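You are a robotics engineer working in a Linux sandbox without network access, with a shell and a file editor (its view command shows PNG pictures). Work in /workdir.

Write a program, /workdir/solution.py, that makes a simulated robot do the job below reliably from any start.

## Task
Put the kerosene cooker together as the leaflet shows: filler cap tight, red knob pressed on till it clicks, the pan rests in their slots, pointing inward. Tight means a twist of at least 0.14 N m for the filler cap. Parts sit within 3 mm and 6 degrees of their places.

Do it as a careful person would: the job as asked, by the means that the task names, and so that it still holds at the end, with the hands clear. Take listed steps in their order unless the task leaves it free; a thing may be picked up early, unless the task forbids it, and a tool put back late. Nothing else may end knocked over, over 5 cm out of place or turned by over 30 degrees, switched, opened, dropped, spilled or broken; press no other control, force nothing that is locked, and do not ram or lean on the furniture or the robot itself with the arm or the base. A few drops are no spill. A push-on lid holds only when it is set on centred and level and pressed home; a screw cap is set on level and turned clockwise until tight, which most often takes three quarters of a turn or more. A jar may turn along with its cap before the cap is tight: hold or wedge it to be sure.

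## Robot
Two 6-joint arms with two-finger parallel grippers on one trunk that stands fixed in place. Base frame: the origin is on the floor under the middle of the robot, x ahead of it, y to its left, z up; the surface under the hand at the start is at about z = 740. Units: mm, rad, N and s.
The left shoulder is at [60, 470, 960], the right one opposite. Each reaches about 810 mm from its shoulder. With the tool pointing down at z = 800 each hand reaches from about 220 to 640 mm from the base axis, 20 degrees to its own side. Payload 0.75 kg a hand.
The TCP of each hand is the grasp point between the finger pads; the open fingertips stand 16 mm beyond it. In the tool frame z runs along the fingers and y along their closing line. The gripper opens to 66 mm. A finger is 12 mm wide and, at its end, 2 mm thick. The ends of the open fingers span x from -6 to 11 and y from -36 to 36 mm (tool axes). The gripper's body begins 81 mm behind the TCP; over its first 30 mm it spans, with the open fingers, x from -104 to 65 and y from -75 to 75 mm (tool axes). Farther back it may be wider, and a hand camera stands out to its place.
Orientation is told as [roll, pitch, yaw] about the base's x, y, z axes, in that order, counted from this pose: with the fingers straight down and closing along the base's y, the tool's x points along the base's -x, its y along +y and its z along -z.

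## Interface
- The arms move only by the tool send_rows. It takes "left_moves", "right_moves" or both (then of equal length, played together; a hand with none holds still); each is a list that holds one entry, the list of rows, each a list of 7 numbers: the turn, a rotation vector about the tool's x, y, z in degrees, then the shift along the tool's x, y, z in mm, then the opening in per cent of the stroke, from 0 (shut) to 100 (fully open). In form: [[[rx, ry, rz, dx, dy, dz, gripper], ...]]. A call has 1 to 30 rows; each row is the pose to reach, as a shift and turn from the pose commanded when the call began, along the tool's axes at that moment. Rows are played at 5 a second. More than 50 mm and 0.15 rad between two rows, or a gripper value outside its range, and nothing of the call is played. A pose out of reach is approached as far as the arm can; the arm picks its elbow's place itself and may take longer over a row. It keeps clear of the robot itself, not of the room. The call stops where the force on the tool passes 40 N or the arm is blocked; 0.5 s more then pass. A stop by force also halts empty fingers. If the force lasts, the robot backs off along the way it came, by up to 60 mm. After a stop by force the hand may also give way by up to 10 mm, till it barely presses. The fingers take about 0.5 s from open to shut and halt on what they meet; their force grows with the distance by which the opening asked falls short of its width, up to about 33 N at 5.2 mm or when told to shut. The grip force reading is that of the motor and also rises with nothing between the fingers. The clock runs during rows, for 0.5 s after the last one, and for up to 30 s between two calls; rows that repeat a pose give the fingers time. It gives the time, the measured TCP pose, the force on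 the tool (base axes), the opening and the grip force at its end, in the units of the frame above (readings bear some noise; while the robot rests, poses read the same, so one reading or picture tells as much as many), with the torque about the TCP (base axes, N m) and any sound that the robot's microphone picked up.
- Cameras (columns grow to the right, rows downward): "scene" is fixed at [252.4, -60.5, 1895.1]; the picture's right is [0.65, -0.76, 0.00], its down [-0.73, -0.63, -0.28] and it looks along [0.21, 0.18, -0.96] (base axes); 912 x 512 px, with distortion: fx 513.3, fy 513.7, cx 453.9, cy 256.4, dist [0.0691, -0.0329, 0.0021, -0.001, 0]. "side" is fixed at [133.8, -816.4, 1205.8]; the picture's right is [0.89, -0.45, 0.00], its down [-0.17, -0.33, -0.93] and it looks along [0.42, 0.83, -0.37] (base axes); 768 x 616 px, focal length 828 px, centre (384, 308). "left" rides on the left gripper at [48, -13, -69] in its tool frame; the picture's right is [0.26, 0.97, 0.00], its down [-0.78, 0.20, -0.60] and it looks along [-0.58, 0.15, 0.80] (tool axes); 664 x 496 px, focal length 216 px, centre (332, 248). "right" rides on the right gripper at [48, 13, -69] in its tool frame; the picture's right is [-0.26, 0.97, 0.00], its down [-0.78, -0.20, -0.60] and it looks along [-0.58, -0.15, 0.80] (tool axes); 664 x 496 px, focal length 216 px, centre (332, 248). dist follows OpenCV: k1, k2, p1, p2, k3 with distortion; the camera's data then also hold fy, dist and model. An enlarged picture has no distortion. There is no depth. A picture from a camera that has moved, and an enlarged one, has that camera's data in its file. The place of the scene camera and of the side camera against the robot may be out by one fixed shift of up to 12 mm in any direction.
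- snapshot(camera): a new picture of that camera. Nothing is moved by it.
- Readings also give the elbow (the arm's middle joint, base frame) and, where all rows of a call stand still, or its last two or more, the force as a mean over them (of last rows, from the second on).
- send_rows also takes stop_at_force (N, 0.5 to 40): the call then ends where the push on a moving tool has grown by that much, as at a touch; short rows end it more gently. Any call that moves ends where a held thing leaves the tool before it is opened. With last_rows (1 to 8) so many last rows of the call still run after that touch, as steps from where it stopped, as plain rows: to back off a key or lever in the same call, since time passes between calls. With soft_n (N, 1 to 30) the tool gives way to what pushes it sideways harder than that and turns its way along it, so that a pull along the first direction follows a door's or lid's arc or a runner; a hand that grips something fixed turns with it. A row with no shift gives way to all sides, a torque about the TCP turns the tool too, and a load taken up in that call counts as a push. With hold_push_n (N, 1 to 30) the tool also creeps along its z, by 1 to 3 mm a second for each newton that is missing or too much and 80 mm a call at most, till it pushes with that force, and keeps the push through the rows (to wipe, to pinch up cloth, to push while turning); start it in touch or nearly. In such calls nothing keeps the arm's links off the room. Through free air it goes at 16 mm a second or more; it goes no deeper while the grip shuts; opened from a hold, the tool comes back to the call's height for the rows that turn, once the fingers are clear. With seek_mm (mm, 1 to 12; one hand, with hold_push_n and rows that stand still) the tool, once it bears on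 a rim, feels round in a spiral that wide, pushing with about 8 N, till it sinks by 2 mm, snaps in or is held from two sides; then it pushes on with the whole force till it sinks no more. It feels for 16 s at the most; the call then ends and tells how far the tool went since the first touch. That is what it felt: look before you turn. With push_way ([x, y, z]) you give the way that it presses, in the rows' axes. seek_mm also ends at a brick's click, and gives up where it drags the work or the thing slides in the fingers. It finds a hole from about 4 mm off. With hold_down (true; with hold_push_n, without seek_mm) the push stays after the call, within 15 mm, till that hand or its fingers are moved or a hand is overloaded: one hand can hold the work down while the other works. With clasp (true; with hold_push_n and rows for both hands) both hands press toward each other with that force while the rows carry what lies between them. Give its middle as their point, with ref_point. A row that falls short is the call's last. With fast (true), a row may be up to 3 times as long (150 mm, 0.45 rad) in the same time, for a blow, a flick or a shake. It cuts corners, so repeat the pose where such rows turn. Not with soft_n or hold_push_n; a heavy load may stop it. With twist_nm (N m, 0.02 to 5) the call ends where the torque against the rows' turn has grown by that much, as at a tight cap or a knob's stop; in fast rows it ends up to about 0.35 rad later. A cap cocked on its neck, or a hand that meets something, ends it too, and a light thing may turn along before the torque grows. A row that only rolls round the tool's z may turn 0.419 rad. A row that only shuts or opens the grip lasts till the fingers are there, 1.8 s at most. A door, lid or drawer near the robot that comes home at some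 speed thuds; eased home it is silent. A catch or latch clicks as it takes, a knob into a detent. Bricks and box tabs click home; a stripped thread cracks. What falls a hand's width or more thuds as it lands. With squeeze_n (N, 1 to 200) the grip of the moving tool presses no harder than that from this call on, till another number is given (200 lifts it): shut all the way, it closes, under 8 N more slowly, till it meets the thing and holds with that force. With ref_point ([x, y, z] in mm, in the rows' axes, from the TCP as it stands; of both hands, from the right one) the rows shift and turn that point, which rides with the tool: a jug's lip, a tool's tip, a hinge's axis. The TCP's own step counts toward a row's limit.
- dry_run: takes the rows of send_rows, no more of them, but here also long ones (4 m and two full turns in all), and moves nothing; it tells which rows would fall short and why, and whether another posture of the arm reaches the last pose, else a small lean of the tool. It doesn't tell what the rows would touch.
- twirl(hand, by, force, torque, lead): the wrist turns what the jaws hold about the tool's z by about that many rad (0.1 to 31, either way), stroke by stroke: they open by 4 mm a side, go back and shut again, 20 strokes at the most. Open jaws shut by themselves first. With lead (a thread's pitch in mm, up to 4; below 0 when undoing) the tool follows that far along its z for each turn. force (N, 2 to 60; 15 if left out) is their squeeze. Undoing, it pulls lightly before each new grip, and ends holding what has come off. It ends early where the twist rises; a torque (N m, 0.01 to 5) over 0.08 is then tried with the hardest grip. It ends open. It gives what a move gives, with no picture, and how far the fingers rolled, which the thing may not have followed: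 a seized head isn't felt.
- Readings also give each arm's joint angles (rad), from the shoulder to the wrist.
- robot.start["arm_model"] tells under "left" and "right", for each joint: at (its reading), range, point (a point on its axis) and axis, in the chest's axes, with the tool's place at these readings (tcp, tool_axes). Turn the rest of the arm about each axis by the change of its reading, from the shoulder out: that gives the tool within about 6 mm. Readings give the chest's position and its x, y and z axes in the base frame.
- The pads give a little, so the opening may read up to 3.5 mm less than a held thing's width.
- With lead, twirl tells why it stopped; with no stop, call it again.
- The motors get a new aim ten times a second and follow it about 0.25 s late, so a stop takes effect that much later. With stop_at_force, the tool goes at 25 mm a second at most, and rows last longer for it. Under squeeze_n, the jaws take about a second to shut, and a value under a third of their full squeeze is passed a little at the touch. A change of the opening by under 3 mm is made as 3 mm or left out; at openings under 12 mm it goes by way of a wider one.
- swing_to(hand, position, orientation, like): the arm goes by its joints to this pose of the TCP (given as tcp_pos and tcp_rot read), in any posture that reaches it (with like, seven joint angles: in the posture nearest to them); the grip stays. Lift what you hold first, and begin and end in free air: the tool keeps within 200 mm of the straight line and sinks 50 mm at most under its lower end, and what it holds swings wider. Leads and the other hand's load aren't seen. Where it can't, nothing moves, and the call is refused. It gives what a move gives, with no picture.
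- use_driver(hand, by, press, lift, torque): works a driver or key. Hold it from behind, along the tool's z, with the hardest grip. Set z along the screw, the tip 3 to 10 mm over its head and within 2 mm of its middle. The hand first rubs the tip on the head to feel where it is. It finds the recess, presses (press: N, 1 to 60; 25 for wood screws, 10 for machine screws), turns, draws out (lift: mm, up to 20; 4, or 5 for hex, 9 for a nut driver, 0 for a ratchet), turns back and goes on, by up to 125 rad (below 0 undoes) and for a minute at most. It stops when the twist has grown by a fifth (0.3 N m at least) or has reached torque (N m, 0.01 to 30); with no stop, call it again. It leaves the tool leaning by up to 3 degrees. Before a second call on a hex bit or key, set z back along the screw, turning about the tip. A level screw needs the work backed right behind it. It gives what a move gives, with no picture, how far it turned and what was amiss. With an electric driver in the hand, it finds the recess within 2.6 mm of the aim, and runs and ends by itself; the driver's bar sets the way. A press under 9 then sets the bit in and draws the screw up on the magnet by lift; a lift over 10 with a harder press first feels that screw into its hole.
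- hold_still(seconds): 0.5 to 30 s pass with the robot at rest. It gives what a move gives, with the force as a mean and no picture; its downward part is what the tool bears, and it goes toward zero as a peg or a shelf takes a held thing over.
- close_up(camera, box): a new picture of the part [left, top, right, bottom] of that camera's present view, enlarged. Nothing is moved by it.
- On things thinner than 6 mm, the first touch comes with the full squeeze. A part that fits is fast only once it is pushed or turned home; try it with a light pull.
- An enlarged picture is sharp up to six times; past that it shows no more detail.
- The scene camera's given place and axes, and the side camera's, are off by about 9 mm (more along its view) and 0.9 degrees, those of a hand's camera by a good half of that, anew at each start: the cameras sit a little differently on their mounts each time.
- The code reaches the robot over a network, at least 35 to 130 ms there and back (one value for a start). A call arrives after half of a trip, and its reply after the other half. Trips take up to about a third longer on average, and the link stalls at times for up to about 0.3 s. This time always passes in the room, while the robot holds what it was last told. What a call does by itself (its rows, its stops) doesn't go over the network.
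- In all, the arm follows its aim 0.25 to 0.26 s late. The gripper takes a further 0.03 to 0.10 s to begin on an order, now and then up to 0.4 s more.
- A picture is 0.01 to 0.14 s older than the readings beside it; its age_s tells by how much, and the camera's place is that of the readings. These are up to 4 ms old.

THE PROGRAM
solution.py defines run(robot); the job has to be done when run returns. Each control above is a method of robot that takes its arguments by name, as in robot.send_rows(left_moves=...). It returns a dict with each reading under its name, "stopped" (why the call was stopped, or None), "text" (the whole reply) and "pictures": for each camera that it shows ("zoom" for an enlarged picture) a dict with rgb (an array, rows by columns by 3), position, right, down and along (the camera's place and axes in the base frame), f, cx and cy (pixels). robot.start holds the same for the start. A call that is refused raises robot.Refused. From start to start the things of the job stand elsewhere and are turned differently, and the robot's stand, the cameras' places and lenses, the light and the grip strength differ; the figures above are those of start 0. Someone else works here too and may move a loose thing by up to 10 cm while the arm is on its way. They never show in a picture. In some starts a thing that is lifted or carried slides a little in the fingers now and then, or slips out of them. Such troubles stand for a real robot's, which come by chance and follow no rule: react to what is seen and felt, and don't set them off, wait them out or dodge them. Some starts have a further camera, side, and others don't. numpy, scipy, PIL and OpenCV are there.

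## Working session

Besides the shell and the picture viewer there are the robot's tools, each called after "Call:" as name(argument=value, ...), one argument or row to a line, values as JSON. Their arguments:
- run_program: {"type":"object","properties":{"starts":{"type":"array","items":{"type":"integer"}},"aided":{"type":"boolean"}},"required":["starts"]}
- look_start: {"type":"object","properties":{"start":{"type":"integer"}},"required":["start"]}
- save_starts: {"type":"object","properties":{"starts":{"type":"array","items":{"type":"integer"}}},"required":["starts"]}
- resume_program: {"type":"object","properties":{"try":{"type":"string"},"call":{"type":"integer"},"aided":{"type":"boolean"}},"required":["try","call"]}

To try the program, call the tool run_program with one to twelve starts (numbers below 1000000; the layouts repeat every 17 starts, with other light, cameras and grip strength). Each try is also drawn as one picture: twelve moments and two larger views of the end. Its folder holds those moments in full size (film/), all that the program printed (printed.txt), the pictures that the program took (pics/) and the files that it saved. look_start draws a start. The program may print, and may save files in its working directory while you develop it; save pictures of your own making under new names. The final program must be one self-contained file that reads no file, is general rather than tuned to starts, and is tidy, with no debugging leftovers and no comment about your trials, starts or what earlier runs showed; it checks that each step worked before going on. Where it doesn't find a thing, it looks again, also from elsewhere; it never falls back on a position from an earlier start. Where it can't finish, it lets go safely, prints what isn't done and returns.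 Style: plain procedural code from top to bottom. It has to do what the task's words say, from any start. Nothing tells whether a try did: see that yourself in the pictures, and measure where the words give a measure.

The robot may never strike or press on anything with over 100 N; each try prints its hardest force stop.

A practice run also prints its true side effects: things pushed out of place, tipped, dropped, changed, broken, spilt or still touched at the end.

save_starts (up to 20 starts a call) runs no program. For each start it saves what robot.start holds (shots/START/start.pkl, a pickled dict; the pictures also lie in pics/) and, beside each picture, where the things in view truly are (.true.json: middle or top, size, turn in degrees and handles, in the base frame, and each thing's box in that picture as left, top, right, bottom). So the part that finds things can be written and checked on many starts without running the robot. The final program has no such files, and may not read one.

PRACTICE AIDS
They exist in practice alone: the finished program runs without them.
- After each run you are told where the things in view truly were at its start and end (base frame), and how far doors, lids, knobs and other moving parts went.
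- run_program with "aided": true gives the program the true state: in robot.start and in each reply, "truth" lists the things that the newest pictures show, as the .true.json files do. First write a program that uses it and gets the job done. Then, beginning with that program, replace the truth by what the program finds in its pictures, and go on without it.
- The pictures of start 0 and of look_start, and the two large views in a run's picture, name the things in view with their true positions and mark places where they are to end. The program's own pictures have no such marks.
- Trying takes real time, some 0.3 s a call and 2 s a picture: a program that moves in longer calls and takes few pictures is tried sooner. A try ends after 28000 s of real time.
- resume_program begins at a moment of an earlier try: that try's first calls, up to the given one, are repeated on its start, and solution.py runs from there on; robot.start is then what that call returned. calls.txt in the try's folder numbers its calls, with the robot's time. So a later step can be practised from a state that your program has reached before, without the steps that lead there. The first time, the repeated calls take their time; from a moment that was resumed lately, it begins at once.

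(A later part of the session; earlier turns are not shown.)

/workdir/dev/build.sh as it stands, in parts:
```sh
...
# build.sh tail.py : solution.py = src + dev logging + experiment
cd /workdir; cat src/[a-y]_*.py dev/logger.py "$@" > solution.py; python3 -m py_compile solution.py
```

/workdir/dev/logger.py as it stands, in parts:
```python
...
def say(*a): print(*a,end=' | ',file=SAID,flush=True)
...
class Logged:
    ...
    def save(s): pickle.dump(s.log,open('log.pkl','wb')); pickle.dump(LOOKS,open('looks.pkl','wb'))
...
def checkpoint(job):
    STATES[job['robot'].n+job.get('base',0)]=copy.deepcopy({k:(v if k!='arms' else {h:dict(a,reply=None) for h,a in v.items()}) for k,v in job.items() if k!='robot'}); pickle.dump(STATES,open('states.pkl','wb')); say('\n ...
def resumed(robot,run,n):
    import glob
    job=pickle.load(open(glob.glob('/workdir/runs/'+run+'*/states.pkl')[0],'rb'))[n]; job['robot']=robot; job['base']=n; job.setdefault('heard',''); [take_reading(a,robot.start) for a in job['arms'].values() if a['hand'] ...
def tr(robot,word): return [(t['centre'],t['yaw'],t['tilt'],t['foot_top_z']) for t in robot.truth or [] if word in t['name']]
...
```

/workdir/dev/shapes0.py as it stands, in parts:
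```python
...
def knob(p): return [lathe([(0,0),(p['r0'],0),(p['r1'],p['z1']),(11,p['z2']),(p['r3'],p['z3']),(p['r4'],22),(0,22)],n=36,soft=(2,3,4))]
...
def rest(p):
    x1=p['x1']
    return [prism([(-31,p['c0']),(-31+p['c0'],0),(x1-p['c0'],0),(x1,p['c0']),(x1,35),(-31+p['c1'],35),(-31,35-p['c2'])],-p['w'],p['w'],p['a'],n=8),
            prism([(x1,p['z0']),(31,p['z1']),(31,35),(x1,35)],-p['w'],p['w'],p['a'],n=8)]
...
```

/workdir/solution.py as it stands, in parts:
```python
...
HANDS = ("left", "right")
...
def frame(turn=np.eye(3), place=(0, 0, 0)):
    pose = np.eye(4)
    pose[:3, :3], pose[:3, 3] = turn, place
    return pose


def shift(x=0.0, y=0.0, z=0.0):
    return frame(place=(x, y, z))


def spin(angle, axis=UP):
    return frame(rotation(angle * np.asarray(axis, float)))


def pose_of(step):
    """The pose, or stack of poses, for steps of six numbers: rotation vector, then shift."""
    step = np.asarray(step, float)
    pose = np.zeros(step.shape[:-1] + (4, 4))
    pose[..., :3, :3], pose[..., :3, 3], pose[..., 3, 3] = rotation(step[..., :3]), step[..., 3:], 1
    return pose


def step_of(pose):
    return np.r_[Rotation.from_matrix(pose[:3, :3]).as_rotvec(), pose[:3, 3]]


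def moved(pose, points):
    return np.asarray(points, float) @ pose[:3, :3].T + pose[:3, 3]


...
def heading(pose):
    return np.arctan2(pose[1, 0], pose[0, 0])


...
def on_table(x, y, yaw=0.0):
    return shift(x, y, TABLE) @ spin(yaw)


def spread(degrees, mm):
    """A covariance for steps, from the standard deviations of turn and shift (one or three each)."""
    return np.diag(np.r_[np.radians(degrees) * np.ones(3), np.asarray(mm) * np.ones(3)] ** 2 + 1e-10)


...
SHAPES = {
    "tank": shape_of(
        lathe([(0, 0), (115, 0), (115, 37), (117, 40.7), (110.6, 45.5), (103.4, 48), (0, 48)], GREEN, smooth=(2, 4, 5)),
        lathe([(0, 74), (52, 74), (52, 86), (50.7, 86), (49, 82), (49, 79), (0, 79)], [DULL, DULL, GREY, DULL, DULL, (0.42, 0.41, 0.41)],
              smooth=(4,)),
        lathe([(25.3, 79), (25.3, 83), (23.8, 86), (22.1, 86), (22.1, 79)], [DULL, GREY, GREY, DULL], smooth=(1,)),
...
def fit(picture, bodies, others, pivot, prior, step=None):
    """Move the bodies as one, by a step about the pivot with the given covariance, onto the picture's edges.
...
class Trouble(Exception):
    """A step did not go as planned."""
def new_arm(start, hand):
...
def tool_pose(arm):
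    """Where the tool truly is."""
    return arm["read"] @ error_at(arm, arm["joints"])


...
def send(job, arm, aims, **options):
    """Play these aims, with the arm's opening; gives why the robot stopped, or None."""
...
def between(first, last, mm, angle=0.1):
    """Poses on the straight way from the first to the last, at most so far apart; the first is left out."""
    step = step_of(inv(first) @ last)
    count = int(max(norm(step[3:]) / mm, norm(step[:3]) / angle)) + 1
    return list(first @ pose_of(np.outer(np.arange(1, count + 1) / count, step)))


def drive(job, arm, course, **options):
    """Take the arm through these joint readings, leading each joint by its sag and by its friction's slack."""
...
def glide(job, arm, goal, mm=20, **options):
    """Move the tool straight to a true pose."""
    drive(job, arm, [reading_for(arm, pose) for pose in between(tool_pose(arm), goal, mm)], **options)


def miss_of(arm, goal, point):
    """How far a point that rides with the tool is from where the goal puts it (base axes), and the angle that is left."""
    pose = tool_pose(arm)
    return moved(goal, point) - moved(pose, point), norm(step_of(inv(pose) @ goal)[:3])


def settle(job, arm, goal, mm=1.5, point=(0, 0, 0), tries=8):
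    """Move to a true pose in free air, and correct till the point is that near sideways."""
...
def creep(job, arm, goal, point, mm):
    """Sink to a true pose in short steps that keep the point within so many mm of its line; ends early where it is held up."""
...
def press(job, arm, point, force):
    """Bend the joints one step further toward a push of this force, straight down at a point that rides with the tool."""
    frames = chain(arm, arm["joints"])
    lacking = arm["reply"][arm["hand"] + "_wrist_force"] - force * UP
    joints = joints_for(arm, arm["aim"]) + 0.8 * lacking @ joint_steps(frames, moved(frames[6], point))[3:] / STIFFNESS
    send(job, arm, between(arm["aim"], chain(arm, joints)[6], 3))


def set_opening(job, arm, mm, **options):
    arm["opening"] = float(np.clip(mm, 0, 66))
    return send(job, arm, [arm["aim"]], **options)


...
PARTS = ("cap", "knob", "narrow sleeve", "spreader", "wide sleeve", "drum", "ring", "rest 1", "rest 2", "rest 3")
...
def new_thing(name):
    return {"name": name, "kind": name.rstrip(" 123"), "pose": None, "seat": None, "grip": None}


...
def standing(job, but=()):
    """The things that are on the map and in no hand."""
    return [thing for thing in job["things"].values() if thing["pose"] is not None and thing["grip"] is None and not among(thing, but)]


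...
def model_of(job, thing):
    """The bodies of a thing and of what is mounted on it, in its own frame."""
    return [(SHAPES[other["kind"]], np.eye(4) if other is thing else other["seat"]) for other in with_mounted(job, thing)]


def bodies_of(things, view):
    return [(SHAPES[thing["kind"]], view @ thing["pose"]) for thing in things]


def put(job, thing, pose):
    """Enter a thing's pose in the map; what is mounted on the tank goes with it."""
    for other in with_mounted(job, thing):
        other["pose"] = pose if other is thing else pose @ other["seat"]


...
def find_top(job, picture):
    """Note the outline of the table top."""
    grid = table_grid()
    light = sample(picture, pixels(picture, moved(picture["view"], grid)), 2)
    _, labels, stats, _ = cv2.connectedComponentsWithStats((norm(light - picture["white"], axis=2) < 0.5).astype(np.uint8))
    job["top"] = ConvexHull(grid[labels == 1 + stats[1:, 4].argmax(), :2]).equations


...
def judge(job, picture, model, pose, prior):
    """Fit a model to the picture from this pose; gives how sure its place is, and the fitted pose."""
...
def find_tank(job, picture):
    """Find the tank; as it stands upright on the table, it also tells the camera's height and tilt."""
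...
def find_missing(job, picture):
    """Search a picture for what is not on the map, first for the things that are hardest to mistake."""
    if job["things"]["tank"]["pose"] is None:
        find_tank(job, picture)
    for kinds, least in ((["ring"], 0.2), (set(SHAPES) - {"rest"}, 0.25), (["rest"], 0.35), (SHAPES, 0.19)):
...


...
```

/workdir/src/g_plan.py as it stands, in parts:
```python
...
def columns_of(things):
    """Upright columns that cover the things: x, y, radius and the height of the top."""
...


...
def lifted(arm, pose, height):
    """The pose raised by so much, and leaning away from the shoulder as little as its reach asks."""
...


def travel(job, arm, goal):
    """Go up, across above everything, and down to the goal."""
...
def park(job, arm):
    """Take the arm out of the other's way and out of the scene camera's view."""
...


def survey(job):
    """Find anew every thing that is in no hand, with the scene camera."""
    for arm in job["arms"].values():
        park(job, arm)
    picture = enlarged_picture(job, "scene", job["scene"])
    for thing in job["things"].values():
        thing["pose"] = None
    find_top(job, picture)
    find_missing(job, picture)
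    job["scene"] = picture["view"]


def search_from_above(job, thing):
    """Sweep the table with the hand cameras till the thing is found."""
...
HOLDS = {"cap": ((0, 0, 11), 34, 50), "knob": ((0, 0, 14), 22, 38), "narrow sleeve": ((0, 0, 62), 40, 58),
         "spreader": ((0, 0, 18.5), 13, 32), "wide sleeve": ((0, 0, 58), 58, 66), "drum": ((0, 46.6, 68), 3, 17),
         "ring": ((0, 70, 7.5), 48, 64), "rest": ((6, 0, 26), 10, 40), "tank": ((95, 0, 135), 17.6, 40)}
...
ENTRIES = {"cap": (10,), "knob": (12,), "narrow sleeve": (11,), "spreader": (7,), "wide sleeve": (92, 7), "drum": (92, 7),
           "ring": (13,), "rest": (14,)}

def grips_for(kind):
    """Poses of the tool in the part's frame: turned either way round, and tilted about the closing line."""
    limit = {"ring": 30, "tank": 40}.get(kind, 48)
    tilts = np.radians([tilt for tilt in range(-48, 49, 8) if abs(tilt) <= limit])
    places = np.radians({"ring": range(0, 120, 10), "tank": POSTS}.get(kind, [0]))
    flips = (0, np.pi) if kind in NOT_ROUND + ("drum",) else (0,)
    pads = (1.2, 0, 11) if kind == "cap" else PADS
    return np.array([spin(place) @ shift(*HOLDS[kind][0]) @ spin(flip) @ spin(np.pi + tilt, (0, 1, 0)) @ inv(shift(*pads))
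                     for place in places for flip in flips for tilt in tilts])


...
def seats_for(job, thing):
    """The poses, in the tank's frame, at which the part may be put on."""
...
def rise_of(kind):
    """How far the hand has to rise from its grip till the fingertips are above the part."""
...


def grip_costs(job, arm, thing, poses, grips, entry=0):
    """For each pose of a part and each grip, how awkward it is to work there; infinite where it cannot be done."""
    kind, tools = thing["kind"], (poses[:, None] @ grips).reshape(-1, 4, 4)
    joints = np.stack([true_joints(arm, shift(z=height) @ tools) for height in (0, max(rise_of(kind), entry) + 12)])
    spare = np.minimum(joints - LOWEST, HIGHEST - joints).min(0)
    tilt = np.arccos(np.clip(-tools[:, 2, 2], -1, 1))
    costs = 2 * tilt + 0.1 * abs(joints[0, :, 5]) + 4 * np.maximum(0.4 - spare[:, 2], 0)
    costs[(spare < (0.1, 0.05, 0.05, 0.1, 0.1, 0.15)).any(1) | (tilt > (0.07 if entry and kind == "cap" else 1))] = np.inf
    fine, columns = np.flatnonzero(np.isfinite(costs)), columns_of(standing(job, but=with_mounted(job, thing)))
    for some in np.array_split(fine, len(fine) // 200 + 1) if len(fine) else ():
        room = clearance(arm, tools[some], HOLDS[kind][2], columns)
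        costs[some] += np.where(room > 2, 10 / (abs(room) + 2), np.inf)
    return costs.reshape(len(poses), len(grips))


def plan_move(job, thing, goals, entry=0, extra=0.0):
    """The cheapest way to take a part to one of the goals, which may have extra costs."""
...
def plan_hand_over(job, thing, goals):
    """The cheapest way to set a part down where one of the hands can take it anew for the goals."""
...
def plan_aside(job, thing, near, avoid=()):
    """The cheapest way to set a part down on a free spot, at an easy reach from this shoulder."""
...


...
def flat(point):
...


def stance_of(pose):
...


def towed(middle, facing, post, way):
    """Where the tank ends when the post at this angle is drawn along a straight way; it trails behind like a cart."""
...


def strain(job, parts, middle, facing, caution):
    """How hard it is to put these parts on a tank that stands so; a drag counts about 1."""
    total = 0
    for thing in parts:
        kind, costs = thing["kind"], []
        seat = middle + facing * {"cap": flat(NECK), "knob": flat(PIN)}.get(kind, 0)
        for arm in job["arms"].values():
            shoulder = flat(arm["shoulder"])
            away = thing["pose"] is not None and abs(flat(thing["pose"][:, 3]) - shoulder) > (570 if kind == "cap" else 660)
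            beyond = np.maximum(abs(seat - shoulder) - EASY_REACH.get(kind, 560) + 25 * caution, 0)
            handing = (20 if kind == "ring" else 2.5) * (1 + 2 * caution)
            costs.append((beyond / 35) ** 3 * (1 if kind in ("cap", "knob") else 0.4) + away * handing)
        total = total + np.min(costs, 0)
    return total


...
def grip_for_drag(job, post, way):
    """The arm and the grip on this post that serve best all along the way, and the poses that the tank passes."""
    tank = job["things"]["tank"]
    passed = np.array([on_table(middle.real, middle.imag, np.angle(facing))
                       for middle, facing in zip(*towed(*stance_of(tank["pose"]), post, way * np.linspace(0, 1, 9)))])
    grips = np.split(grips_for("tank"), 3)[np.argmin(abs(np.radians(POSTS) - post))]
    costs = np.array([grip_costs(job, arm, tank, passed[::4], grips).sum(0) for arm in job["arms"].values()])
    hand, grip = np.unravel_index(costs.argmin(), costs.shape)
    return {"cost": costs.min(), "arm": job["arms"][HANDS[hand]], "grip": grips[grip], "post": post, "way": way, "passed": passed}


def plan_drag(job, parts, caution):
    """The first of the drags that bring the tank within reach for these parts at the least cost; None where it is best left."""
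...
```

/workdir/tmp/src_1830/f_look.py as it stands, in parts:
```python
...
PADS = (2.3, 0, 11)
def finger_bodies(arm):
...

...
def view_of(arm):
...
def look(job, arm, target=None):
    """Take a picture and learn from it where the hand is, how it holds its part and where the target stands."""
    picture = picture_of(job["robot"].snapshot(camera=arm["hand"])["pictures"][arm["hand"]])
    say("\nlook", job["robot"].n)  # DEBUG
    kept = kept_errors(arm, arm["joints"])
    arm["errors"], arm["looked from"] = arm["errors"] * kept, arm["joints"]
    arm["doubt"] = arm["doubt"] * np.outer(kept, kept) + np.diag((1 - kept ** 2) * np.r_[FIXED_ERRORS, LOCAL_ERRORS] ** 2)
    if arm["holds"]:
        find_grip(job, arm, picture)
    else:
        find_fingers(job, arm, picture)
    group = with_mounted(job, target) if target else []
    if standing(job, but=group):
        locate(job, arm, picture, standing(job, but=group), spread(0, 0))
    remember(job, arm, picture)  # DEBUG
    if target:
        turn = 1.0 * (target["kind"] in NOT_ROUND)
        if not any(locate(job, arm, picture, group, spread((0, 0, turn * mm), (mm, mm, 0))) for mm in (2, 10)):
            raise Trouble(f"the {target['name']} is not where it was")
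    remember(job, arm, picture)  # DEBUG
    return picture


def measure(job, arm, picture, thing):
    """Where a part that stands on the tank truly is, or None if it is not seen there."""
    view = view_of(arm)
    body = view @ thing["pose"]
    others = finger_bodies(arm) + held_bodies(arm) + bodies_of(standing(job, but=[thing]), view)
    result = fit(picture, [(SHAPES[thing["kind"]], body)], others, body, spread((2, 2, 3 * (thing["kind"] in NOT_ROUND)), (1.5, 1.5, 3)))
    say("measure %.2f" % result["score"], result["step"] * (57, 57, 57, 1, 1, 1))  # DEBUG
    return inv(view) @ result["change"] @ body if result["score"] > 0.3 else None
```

```bash
cd /workdir && cat > src/h_work.py <<'EOF'
# ---------------------------------------------------------------- taking and setting down

def goal_of(arm, target, offset, height):
    """The tool's pose at which it, or the part that it holds, is at an offset from the target, and raised by the height."""
    pose = shift(z=height) @ (target["pose"] @ offset if target else offset)
    return pose @ inv(arm["holds"]["grip"]) if arm["holds"] else pose


def working_point(arm):
    return arm["holds"]["grip"][:3, 3] if arm["holds"] else PADS


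def align(job, arm, target, offset, height, mm):
    """Move, look and correct till the hand is that near to its goal."""
    for attempt in range(6):
        settle(job, arm, goal_of(arm, target, offset, height), 0.8 * mm, working_point(arm))
        look(job, arm, target)
        miss, angle = miss_of(arm, goal_of(arm, target, offset, height), working_point(arm))
        say("miss", miss, "%.1f" % np.degrees(angle))  # DEBUG
        if norm(miss * (1, 1, 0.5)) < mm * (1 + attempt / 4) and angle < 0.015 * (1 + mm):
            return
    raise Trouble(f"the {arm['hand']} hand does not come to its place")


def take(job, arm, thing, grip):
    """Close the fingers on a thing, with the tool at this pose in the thing's frame."""
    _, width, opening = HOLDS[thing["kind"]]
    rise = rise_of(thing["kind"])
    for other in job["arms"].values():
        if other is not arm:
            park(job, other)
    arm["opening"] = opening
    travel(job, arm, goal_of(arm, thing, grip, rise + 40))
    picture = look(job, arm, thing)
    if thing["kind"] == "rest":
        check_nose(job, arm, picture, thing)
    align(job, arm, thing, grip, rise + 10, min((opening - width) / 4, 3))
    align(job, arm, thing, grip, 0, 1.6)
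    set_opening(job, arm, 0)
    say("width", arm["width"])  # DEBUG
    if not holds_firmly(arm, thing):
        raise Trouble(f"the fingers missed the {thing['name']}")


def holds_firmly(arm, thing):
    width = HOLDS[thing["kind"]][1]
    return max(width - 5, 0.3) < arm["width"] < width + 4


def pick_up(job, thing, plan):
    arm, turn = plan["arm"], inv(thing["pose"]) @ plan["start"]
    take(job, arm, thing, turn @ plan["grip"])
    off = step_of(inv(tool_pose(arm)) @ thing["pose"] @ turn @ plan["grip"])
    thing["grip"], thing["seat"], arm["holds"] = pose_of(off * (0, 1, 0, 1, 0, 1)) @ inv(plan["grip"]), None, thing
    glide(job, arm, shift(z=rise_of(thing["kind"]) + 10) @ tool_pose(arm), 8)
    look(job, arm)


def release(job, arm, kind):
    """Open the fingers where they are, and rise above what they held."""
    drive(job, arm, [arm["joints"]])
    set_opening(job, arm, HOLDS[kind][2])
    glide(job, arm, lifted(arm, tool_pose(arm), rise_of(kind) + 12), 8)


def let_go(job, arm):
    thing = arm["holds"]
    thing["pose"], thing["grip"], arm["holds"] = tool_pose(arm) @ thing["grip"], None, None
    release(job, arm, thing["kind"])


def set_down(job, arm, spot):
    """Stand the held part on the table."""
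    thing = arm["holds"]
    travel(job, arm, goal_of(arm, None, spot, 40))
    look(job, arm)
    align(job, arm, None, spot, 12, 4)
    creep(job, arm, goal_of(arm, None, spot, -2), working_point(arm), 4)
    let_go(job, arm)
    thing["pose"] = on_table(*thing["pose"][:2, 3], heading(thing["pose"]))
    look(job, arm, thing)


def move_part(job, thing, plan):
    """Take a part to another spot on the table."""
    if not np.isfinite(plan["cost"]):
        raise Trouble(f"there is no way to move the {thing['name']}")
    say("\n==== move", thing["name"], plan["arm"]["hand"], plan["goal"][:2, 3])  # DEBUG
    if thing["grip"] is None:
        pick_up(job, thing, plan)
    set_down(job, plan["arm"], plan["goal"])


def nearest_shoulder(job, place):
    return min((arm["shoulder"] for arm in job["arms"].values()), key=lambda shoulder: norm(shoulder - place))


def drag_tank(job, drag):
    """Clear the way, then draw the tank along by a post, turning the hand as the tank turns."""
    tank, arm, grip = job["things"]["tank"], drag["arm"], drag["grip"]
    way = np.vstack([columns_of([dict(tank, pose=pose)]) for pose in drag["passed"]])
    for thing in drag["blockers"]:
        move_part(job, thing, plan_aside(job, thing, nearest_shoulder(job, thing["pose"][:3, 3]), way))
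    say("\n==== drag", arm["hand"], np.round(drag["way"]), drag["passed"][-1][:2, 3])  # DEBUG
    take(job, arm, tank, grip)
    goal, sag = flat(moved(drag["passed"][-1] @ grip, PADS)), arm["sag"]
    for _ in range(int(abs(drag["way"]) / 12) + 5):
        pads = flat(moved(tool_pose(arm), PADS))
        if abs(goal - pads) < 8 or abs(pads - flat(moved(tank["pose"] @ grip, PADS))) > 7:
            break
        step = (goal - pads) * min(20 / abs(goal - pads), 1)
        glide(job, arm, towed_pose(tank["pose"], drag["post"], step) @ grip, 8)
        put(job, tank, towed_pose(tank["pose"], drag["post"], flat(moved(tool_pose(arm), PADS)) - pads))
        look(job, arm, tank)
        say("at", tank["pose"][:2, 3], "%.0f" % np.degrees(heading(tank["pose"])), step_of(inv(tank["pose"] @ grip) @ tool_pose(arm)) * (57, 57, 57, 1, 1, 1), arm["width"], arm["reply"][arm["hand"] + "_wrist_force"])  # DEBUG
    arm["sag"] = sag
    release(job, arm, "tank")
    look(job, arm, tank)


EOF
cat > src/i_mount.py <<'EOF'
# ---------------------------------------------------------------- mounting

def insert(job, arm, seat):
    """Carry the held part to its seat and let it down; where it is held up on a rim, try again a little aside."""
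    tank, thing = job["things"]["tank"], arm["holds"]
    entries, stop = ENTRIES[thing["kind"]], {"cap": 4.5, "knob": 3}.get(thing["kind"], -1)
    travel(job, arm, goal_of(arm, tank, seat, entries[0] + 40))
    look(job, arm, tank)
    for height in entries[:-1]:
        align(job, arm, tank, seat, height + 10, 2)
    for attempt in range(5):
        aim = shift(*min(attempt, 1.5) * np.array([np.cos(2.2 * attempt), np.sin(2.2 * attempt)])) @ seat
        align(job, arm, tank, aim, entries[-1] + 9, 1.6)
        creep(job, arm, goal_of(arm, tank, aim, stop), working_point(arm), 1.2)
        look(job, arm, tank)
        above = -miss_of(arm, goal_of(arm, tank, aim, stop), working_point(arm))[0][2]
        say("\nabove %.1f" % above, tr(job["robot"], thing["kind"].split()[0]))  # DEBUG
        if above < 3.6:
            return
    raise Trouble(f"the {thing['name']} does not go down")


def screw_down(job, arm):
    """Turn the cap clockwise, in strokes that keep the hand clear of the posts, till the twist rises twice running."""
    middle, stops = arm["aim"], 0
    for stroke in range(24):
        middle = middle @ shift(z=0.4 * (stroke < 15))
        stopped = send(job, arm, between(arm["aim"], middle @ spin(0.6), 5), twist_nm=0.2)
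        stops = stops + 1 if stopped else 0
        say("stroke", stroke, stops, arm["width"], arm["reply"][arm["hand"] + "_wrist_torque"][2])  # DEBUG
        if stops == 2:
            return True
        set_opening(job, arm, 46)
        send(job, arm, between(arm["aim"], middle @ spin(-0.6), 5, 0.14))
        set_opening(job, arm, 0)
    return False


def press_home(job, arm, knob):
    """Press on the knob with the shut fingertips, harder and harder, till it clicks."""
    tip, sag = (2.5, 0, 16), arm["sag"]
    pose = shift(*moved(knob["pose"], (0, 0, 22))) @ frame(tool_pose(arm)[:3, :3]) @ inv(shift(*tip))
    set_opening(job, arm, 0)
    settle(job, arm, shift(z=12) @ pose, 1.5, tip)
    creep(job, arm, shift(z=3) @ pose, tip, 1.5)
    for force in range(8, 31, 2):
        if "snap" not in job["heard"]:
            press(job, arm, tip, force)
            say("press", arm["reply"][arm["hand"] + "_wrist_force"], miss_of(arm, pose, tip)[0])  # DEBUG
    arm["sag"] = sag
    glide(job, arm, lifted(arm, tool_pose(arm), 20), 8)
    set_opening(job, arm, 66)
    return "snap" in job["heard"]


def sits_right(job, arm, thing, seat):
    """Look at a part that was put on, and note how it truly sits; tells whether that is as it should."""
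    tank = job["things"]["tank"]
    thing["seat"], thing["pose"] = seat, tank["pose"] @ seat
    pose = measure(job, arm, look(job, arm, tank), thing)
    if pose is None:
        thing["seat"] = thing["pose"] = None
        raise Trouble(f"the {thing['name']} is not seen on its seat")
    off = step_of(inv(tank["pose"] @ seat) @ pose)
    say("\nSEATED", thing["name"], off * (57, 57, 57, 1, 1, 1), tr(job["robot"], thing["kind"].split()[0]))  # DEBUG
    right = norm(off[:2]) < 0.08 and abs(off[2]) < 0.1 and norm(off[3:5]) < 3 and off[5] < 2.5
    thing["seat"] = seat @ pose_of(off * ((0, 0, 1, 1, 1, 0) if right else 1))
    thing["pose"] = tank["pose"] @ thing["seat"]
    return right


def mount(job, thing, plan):
    """Pick a part up, put it on, make it fast and check it."""
    tank, arm, kind = job["things"]["tank"], plan["arm"], thing["kind"]
    say("\n==== mount", thing["name"], arm["hand"], "%.1f" % plan["cost"], "tilt %.0f" % np.degrees(np.arccos(min(1, -plan["grip"][2, 2]))))  # DEBUG
    pick_up(job, thing, plan)
    plan = plan_move(job, thing, tank["pose"] @ seats_for(job, thing), ENTRIES[kind][0])
    if not np.isfinite(plan["cost"]):
        raise Trouble(f"the {thing['name']} sits awry in the fingers")
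    seat, job["heard"] = inv(tank["pose"]) @ plan["goal"], ""
    insert(job, arm, seat)
    fast = kind != "cap" or screw_down(job, arm)
    let_go(job, arm)
    thing["seat"] = seat
    put(job, tank, tank["pose"])
    if kind == "knob":
        fast = press_home(job, arm, thing)
    thing["done"] = sits_right(job, arm, thing, seat) and fast


# ---------------------------------------------------------------- the job

def advance(job, thing):
    """Do the next thing that this part needs: bring the tank within reach, hand the part over, or mount it."""
    things = job["things"]
    stage = PARTS[:6] if thing["name"] in PARTS[:6] else PARTS[6:]
    if things["ring"]["seat"] is None:
        drag = plan_drag(job, [things[name] for name in stage if not things[name]["done"]], job["caution"])
        if drag:
            return drag_tank(job, drag)
    goals = things["tank"]["pose"] @ seats_for(job, thing)
    plan = plan_move(job, thing, goals, ENTRIES[thing["kind"]][0])
    if np.isfinite(plan["cost"]):
        job["caution"] = 0
        return mount(job, thing, plan)
    plan = plan_hand_over(job, thing, goals)
    if not np.isfinite(plan["cost"]):
        job["caution"] += 1
        plan = plan_aside(job, thing, nearest_shoulder(job, goals[0, :3, 3]))
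    return move_part(job, thing, plan)


def free_hands(job):
    """Stand on the table what the hands still hold, and open them."""
    for arm in job["arms"].values():
        thing, arm["sag"] = arm["holds"], np.zeros(6)
        if thing and holds_firmly(arm, thing):
            move_part(job, thing, plan_aside(job, thing, arm["shoulder"]))
        elif thing:
            thing["pose"] = thing["grip"] = arm["holds"] = None
        if arm["opening"] == 0:
            set_opening(job, arm, arm["width"] + 16)


def take_stock(job, thing):
    """Free the hands and find everything anew, from above too if the tank or this part is hidden."""
    free_hands(job)
    survey(job)
    for needed in (job["things"]["tank"], thing):
        if needed["pose"] is None:
            search_from_above(job, needed)
        if needed["pose"] is None:
            raise Trouble(f"the {needed['name']} is not to be found")


def run(robot):
    robot = Logged(robot)  # DEBUG
    job = {"robot": robot, "scene": None, "heard": "", "caution": 0, "arms": {hand: new_arm(robot.start, hand) for hand in HANDS},
           "things": {name: new_thing(name) for name in ("tank",) + PARTS}}
    unsure = True
    if RESUME: job, unsure = resumed(robot, *RESUME), False  # DEBUG
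    for _ in range(60):
        thing = next((job["things"][name] for name in PARTS if not job["things"][name]["done"]), None)
        if thing is None:
            break
        try:
            if unsure or thing["pose"] is None:
                take_stock(job, thing)
            checkpoint(job); robot.save()  # DEBUG
            unsure = False
            advance(job, thing)
        except (Trouble, robot.Refused) as trouble:
            print(f"{thing['name']}: {trouble}")
            say("\nTROUBLE", robot.n, trouble)  # DEBUG
            unsure = True
            if debug_stop(job): return  # DEBUG
    for arm in job["arms"].values():
        park(job, arm)
    robot.save()  # DEBUG
    print("not done:", [name for name in PARTS if not job["things"][name]["done"]])
EOF
python3 - <<'EOF'
s=open('src/g_plan.py').read()
s=s.replace('''def strain(''','''def towed_pose(pose, post, way):
    middle, facing = towed(*stance_of(pose), post, way)
    return on_table(middle.real, middle.imag, np.angle(facing))


def strain(''')
s=s.replace('''    passed = np.array([on_table(middle.real, middle.imag, np.angle(facing))
                       for middle, facing in zip(*towed(*stance_of(tank["pose"]), post, way * np.linspace(0, 1, 9)))])
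''','''    passed = np.array([towed_pose(tank["pose"], post, way * part) for part in np.linspace(0, 1, 9)])
''')
s=s.replace('''    costs[(spare < (0.1, 0.05, 0.05, 0.1, 0.1, 0.15)).any(1) | (tilt > (0.07 if entry and kind == "cap" else 1))] = np.inf
''','''    margin = 1.0 if thing["grip"] is None else -0.3
    costs[(spare < margin * MARGINS).any(1) | (tilt > (0.1 if entry and kind == "cap" else 1))] = np.inf
''')
s=s.replace("np.where(room > 2, 10","np.where(room > 2 * margin, 10")
s=s.replace('''

def grips_for(''','''MARGINS = np.array([0.1, 0.05, 0.05, 0.1, 0.1, 0.15])


def grips_for(''',1)
s=s.replace('''    for thing in job["things"].values():
        thing["pose"] = None
    find_top(job, picture)
    find_missing(job, picture)
''','''    known = [(thing, thing["pose"]) for thing in standing(job) if thing["kind"] != "tank" and thing["seat"] is None]
    for thing in job["things"].values():
        thing["pose"] = None
    find_top(job, picture)
    find_tank(job, picture)
    for thing, pose in known:
        if judge(job, picture, model_of(job, thing), pose, spread((0, 0, 1), (2, 2, 0)))[0] > 0.25:
            thing["pose"] = pose
    find_missing(job, picture)
''')
open('src/g_plan.py','w').write(s)
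s=open('src/f_look.py').read()
s=s.replace('''def measure(''','''def check_nose(job, arm, picture, rest):
    """Make sure which way a pan rest points, as from afar its two ends look alike."""
    view, poses = view_of(arm), (rest["pose"], rest["pose"] @ spin(np.pi))
    others = finger_bodies(arm) + bodies_of(standing(job, but=[rest]), view)
    scores = [fit(picture, [(SHAPES["rest"], view @ pose)], others, view @ pose, spread((0, 0, 3), (3, 2, 0)))["score"] for pose in poses]
    say("nose", np.round(scores, 2).tolist())  # DEBUG
    if scores[1] > scores[0] + 0.03:
        rest["pose"] = poses[1]
        raise Trouble(f"the {rest['name']} points the other way")


def measure(''')
s=s.replace('''            raise Trouble(f"the {target['name']} is not where it was")''','''            raise Trouble(f"the {target['name']} is not where it was")''')
open('src/f_look.py','w').write(s)
s=open('dev/logger.py').read()
s+='''
TROUBLES=[0]
def debug_stop(job):
    TROUBLES[0]+=1; job['robot'].save(); return TROUBLES[0]>=MAXTROUBLES
'''
open('dev/logger.py','w').write(s)
EOF
cat > dev/b.sh <<'EOF'
#!/bin/bash
# b.sh MAXTROUBLES [run call] : debug build of the whole program
cd /workdir; R=None; [ -n "$2" ] && R="('$2',$3)"
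(cat src/[a-y]_*.py; echo; cat dev/logger.py; echo "MAXTROUBLES=$1; RESUME=$R") > solution.py; python3 -m py_compile solution.py
EOF
chmod +x dev/b.sh; dev/b.sh 2
```

```text
(no output)
```

Call:
run_program(
  starts=[15],
  aided=true,
)

```text
start 15: the program ran to its end; ended at 673 s after 566 calls; force stops 0; side effects: none; picture: runs/023_start15/film.png
truly, at the start (base frame, mm): kerosene cooker tank middle [423.0, -32.0, 829.0], turned -88.0 degrees; narrow flame sleeve middle [410.0, -480.0, 777.0], turned -166.0 degrees; flame spreader middle [281.0, -307.0, 752.0], turned -54.0 degrees; wide flame sleeve middle [599.0, -83.0, 775.0], turned -5.0 degrees; heat drum middle [497.0, -309.0, 780.0], turned -62.0 degrees; cooker top ring middle [541.0, 239.0, 749.0], turned -105.0 degrees; pan rest middle [379.0, 190.0, 757.0], turned -148.0 degrees; pan rest middle [261.0, 96.0, 757.0], turned 114.0 degrees; pan rest middle [311.0, 346.0, 757.0], turned 15.0 degrees; filler cap middle [366.0, -289.0, 749.0], turned -179.0 degrees; wick lever knob middle [577.0, -159.0, 751.0], turned -5.0 degrees
truly, at the end (base frame, mm): kerosene cooker tank middle [344.0, 56.0, 829.0], turned -104.0 degrees; narrow flame sleeve middle [348.0, 69.0, 857.0], turned -120.0 degrees; flame spreader middle [348.0, 69.0, 899.0], turned 96.0 degrees; wide flame sleeve middle [348.0, 69.0, 854.0], turned -34.0 degrees; heat drum middle [346.0, 69.0, 859.0], turned -122.0 degrees; cooker top ring middle [472.0, 160.0, 780.0], turned -99.0 degrees; pan rest middle [467.0, 475.0, 757.0], turned -180.0 degrees; pan rest middle [229.0, 157.0, 757.0], turned 122.0 degrees; pan rest middle [311.0, 346.0, 757.0], turned 15.0 degrees; filler cap middle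 [262.0, 91.0, 821.0], turned -118.0 degrees; wick lever knob middle [315.0, -61.0, 813.0], turned 10.0 degrees
ring: the left arm stopped: stopped in row 16 (left hand): the held thing left the tool; the commanded pose is now the measured one
ring: the ring is not to be found
```

```bash
cd /workdir; cat > dev/s.sh <<'EOF'
#!/bin/bash
# s.sh RUN : summary of said.txt
for d in /workdir/runs/$1*; do echo "## $d"; grep -aE "^(====|SEATED|TROUBLE|above|CHECKPOINT)" $d/said.txt | sed -e 's/ | .*//' | tr '\n' ';' | sed -e 's/CHECKPOINT /\n@/g' | cut -c1-${2:-420}; echo; grep -aoE "(STOP|SOUND) [0-9]+ [^|]{0,50}" $d/said.txt | tr '\n' ';'; echo; done
EOF
chmod +x dev/s.sh; dev/s.sh 023
```

```text
## /workdir/runs/023_start15

@9;==== mount cap right 2.0 tilt 0;above 0.7 [([335.0, -21.0, 827.0], -102.0, 0, [818.0, 836.0])];SEATED cap [-0.7 -0.3 -0.  -0.1  0.7 -0.7] [([335.0, -19.0, 821.0], -102.0, 0, [812.0, 830.0])];
@112;==== mount knob right 2.8 tilt 16;above 0.3 [([428.0, -151.0, 817.0], 27.0, 1, [806.0, 828.0])];SEATED knob [ 0.6 -0.2 -0.   0.2  0.4 -0.7] [([428.0, -151.0, 813.0], 26.0, 0, [802.0, 824.0])];
@163;==== drag right (-19-35j) [416.5 -44.3];
@179;==== mount narrow sleeve right 1.1 tilt 8;above 0.3 [([403.0, -42.0, 858.0], -102.0, 1, [820.0, 896.0])];SEATED narrow sleeve [ 0.3  1.1  0.   0.   0.3 -2.3] [([403.0, -42.0, 857.0], -102.0, 0, [819.0, 894.0])];
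@214;==== mount spreader right 2.6 tilt 8;above 0.7 [([403.0, -42.0, 900.0], 113.0, 2, [887.0, 912.0])];SEATED spreader [-0.1 -0.3 -0.  -0.3 -0.2 -0.6] [([403.0, -42.0, 899.0], 113.0, 0, [887.0, 911.0])];
@249;==== mount wide sleeve right 4.3 tilt 32;above 0.0 [([403.0, -42.0, 854.0], -17.0, 1, [819.0, 890.0])];SEATED wide sleeve [ 0.2  1.3  0.  -0.2  0.5 -1.8] [([404.0, -42.0, 854.0], -17.0, 0, [819.0, 889.0])];
@290;==== mount drum right 2.2 tilt 0;above 0.5 [([404.0, -42.0, 859.0], -106.0, 0, [819.0, 900.0])];SEATED drum [ 0.4  0.1  0.  -0.4 -0.4 -0.9] [([404.0, -42.0, 859.0], -107.0, 0, [819.0, 899.0])];
@334;==== move rest 2 left [480. 486.];==== drag left (-28+127j) [372.7  81.7];
@401;==== mount ring left 1.3 tilt 0;TROUBLE 414 the left arm stopped: stopped in row 16 (left hand): the held thing left the tool; the commanded pose is now the measured one;TROUBLE 566 the ring is not to be found;

STOP 104 stopped in row 7 (right hand): the torque grew by ;STOP 108 stopped in row 3 (right hand): the torque grew by ;SOUND 160 heard snap ;STOP 414 stopped in row 16 (left hand): the held thing left;
```

```bash
cd /workdir; ls; ls src dev; wc -l src/*
```

```text
__pycache__
dev
pics
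runs
shots
solution.py
src
start0
tmp
dev:
b.sh
base0.py
build.sh
bundle.py
kin0.py
lab.py
logger.py
s.sh
shapes0.py
show.py
vis0.py
x1.py
x2.py
x3.py
x4.py
x5.py
x6.py
x7.py

src:
a_head.py
b_shapes.py
c_vision.py
d_arm.py
e_map.py
f_look.py
g_plan.py
h_work.py
i_mount.py
   89 src/a_head.py
  112 src/b_shapes.py
  238 src/c_vision.py
  196 src/d_arm.py
  188 src/e_map.py
  102 src/f_look.py
  324 src/g_plan.py
  120 src/h_work.py
  160 src/i_mount.py
 1529 total
```

```bash
cd /workdir; ls runs/023_start15 runs/023_start15/film; dev/s.sh 023 2>&1 | tail -120
```

```text
runs/023_start15:
calls.txt
film
film.png
log.pkl
looks.pkl
pics
printed.txt
said.txt
solution.py
states.pkl

runs/023_start15/film:
00_0s.png
01_34s.png
02_59s.png
03_108s.png
04_144s.png
05_182s.png
06_227s.png
07_280s.png
08_347s.png
09_480s.png
10_566s.png
11_673s.png
## /workdir/runs/023_start15

@9;==== mount cap right 2.0 tilt 0;above 0.7 [([335.0, -21.0, 827.0], -102.0, 0, [818.0, 836.0])];SEATED cap [-0.7 -0.3 -0.  -0.1  0.7 -0.7] [([335.0, -19.0, 821.0], -102.0, 0, [812.0, 830.0])];
@112;==== mount knob right 2.8 tilt 16;above 0.3 [([428.0, -151.0, 817.0], 27.0, 1, [806.0, 828.0])];SEATED knob [ 0.6 -0.2 -0.   0.2  0.4 -0.7] [([428.0, -151.0, 813.0], 26.0, 0, [802.0, 824.0])];
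@163;==== drag right (-19-35j) [416.5 -44.3];
@179;==== mount narrow sleeve right 1.1 tilt 8;above 0.3 [([403.0, -42.0, 858.0], -102.0, 1, [820.0, 896.0])];SEATED narrow sleeve [ 0.3  1.1  0.   0.   0.3 -2.3] [([403.0, -42.0, 857.0], -102.0, 0, [819.0, 894.0])];
@214;==== mount spreader right 2.6 tilt 8;above 0.7 [([403.0, -42.0, 900.0], 113.0, 2, [887.0, 912.0])];SEATED spreader [-0.1 -0.3 -0.  -0.3 -0.2 -0.6] [([403.0, -42.0, 899.0], 113.0, 0, [887.0, 911.0])];
@249;==== mount wide sleeve right 4.3 tilt 32;above 0.0 [([403.0, -42.0, 854.0], -17.0, 1, [819.0, 890.0])];SEATED wide sleeve [ 0.2  1.3  0.  -0.2  0.5 -1.8] [([404.0, -42.0, 854.0], -17.0, 0, [819.0, 889.0])];
@290;==== mount drum right 2.2 tilt 0;above 0.5 [([404.0, -42.0, 859.0], -106.0, 0, [819.0, 900.0])];SEATED drum [ 0.4  0.1  0.  -0.4 -0.4 -0.9] [([404.0, -42.0, 859.0], -107.0, 0, [819.0, 899.0])];
@334;==== move rest 2 left [480. 486.];==== drag left (-28+127j) [372.7  81.7];
@401;==== mount ring left 1.3 tilt 0;TROUBLE 414 the left arm stopped: stopped in row 16 (left hand): the held thing left the tool; the commanded pose is now the measured one;TROUBLE 566 the ring is not to be found;

STOP 104 stopped in row 7 (right hand): the torque grew by ;STOP 108 stopped in row 3 (right hand): the torque grew by ;SOUND 160 heard snap ;STOP 414 stopped in row 16 (left hand): the held thing left;
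```

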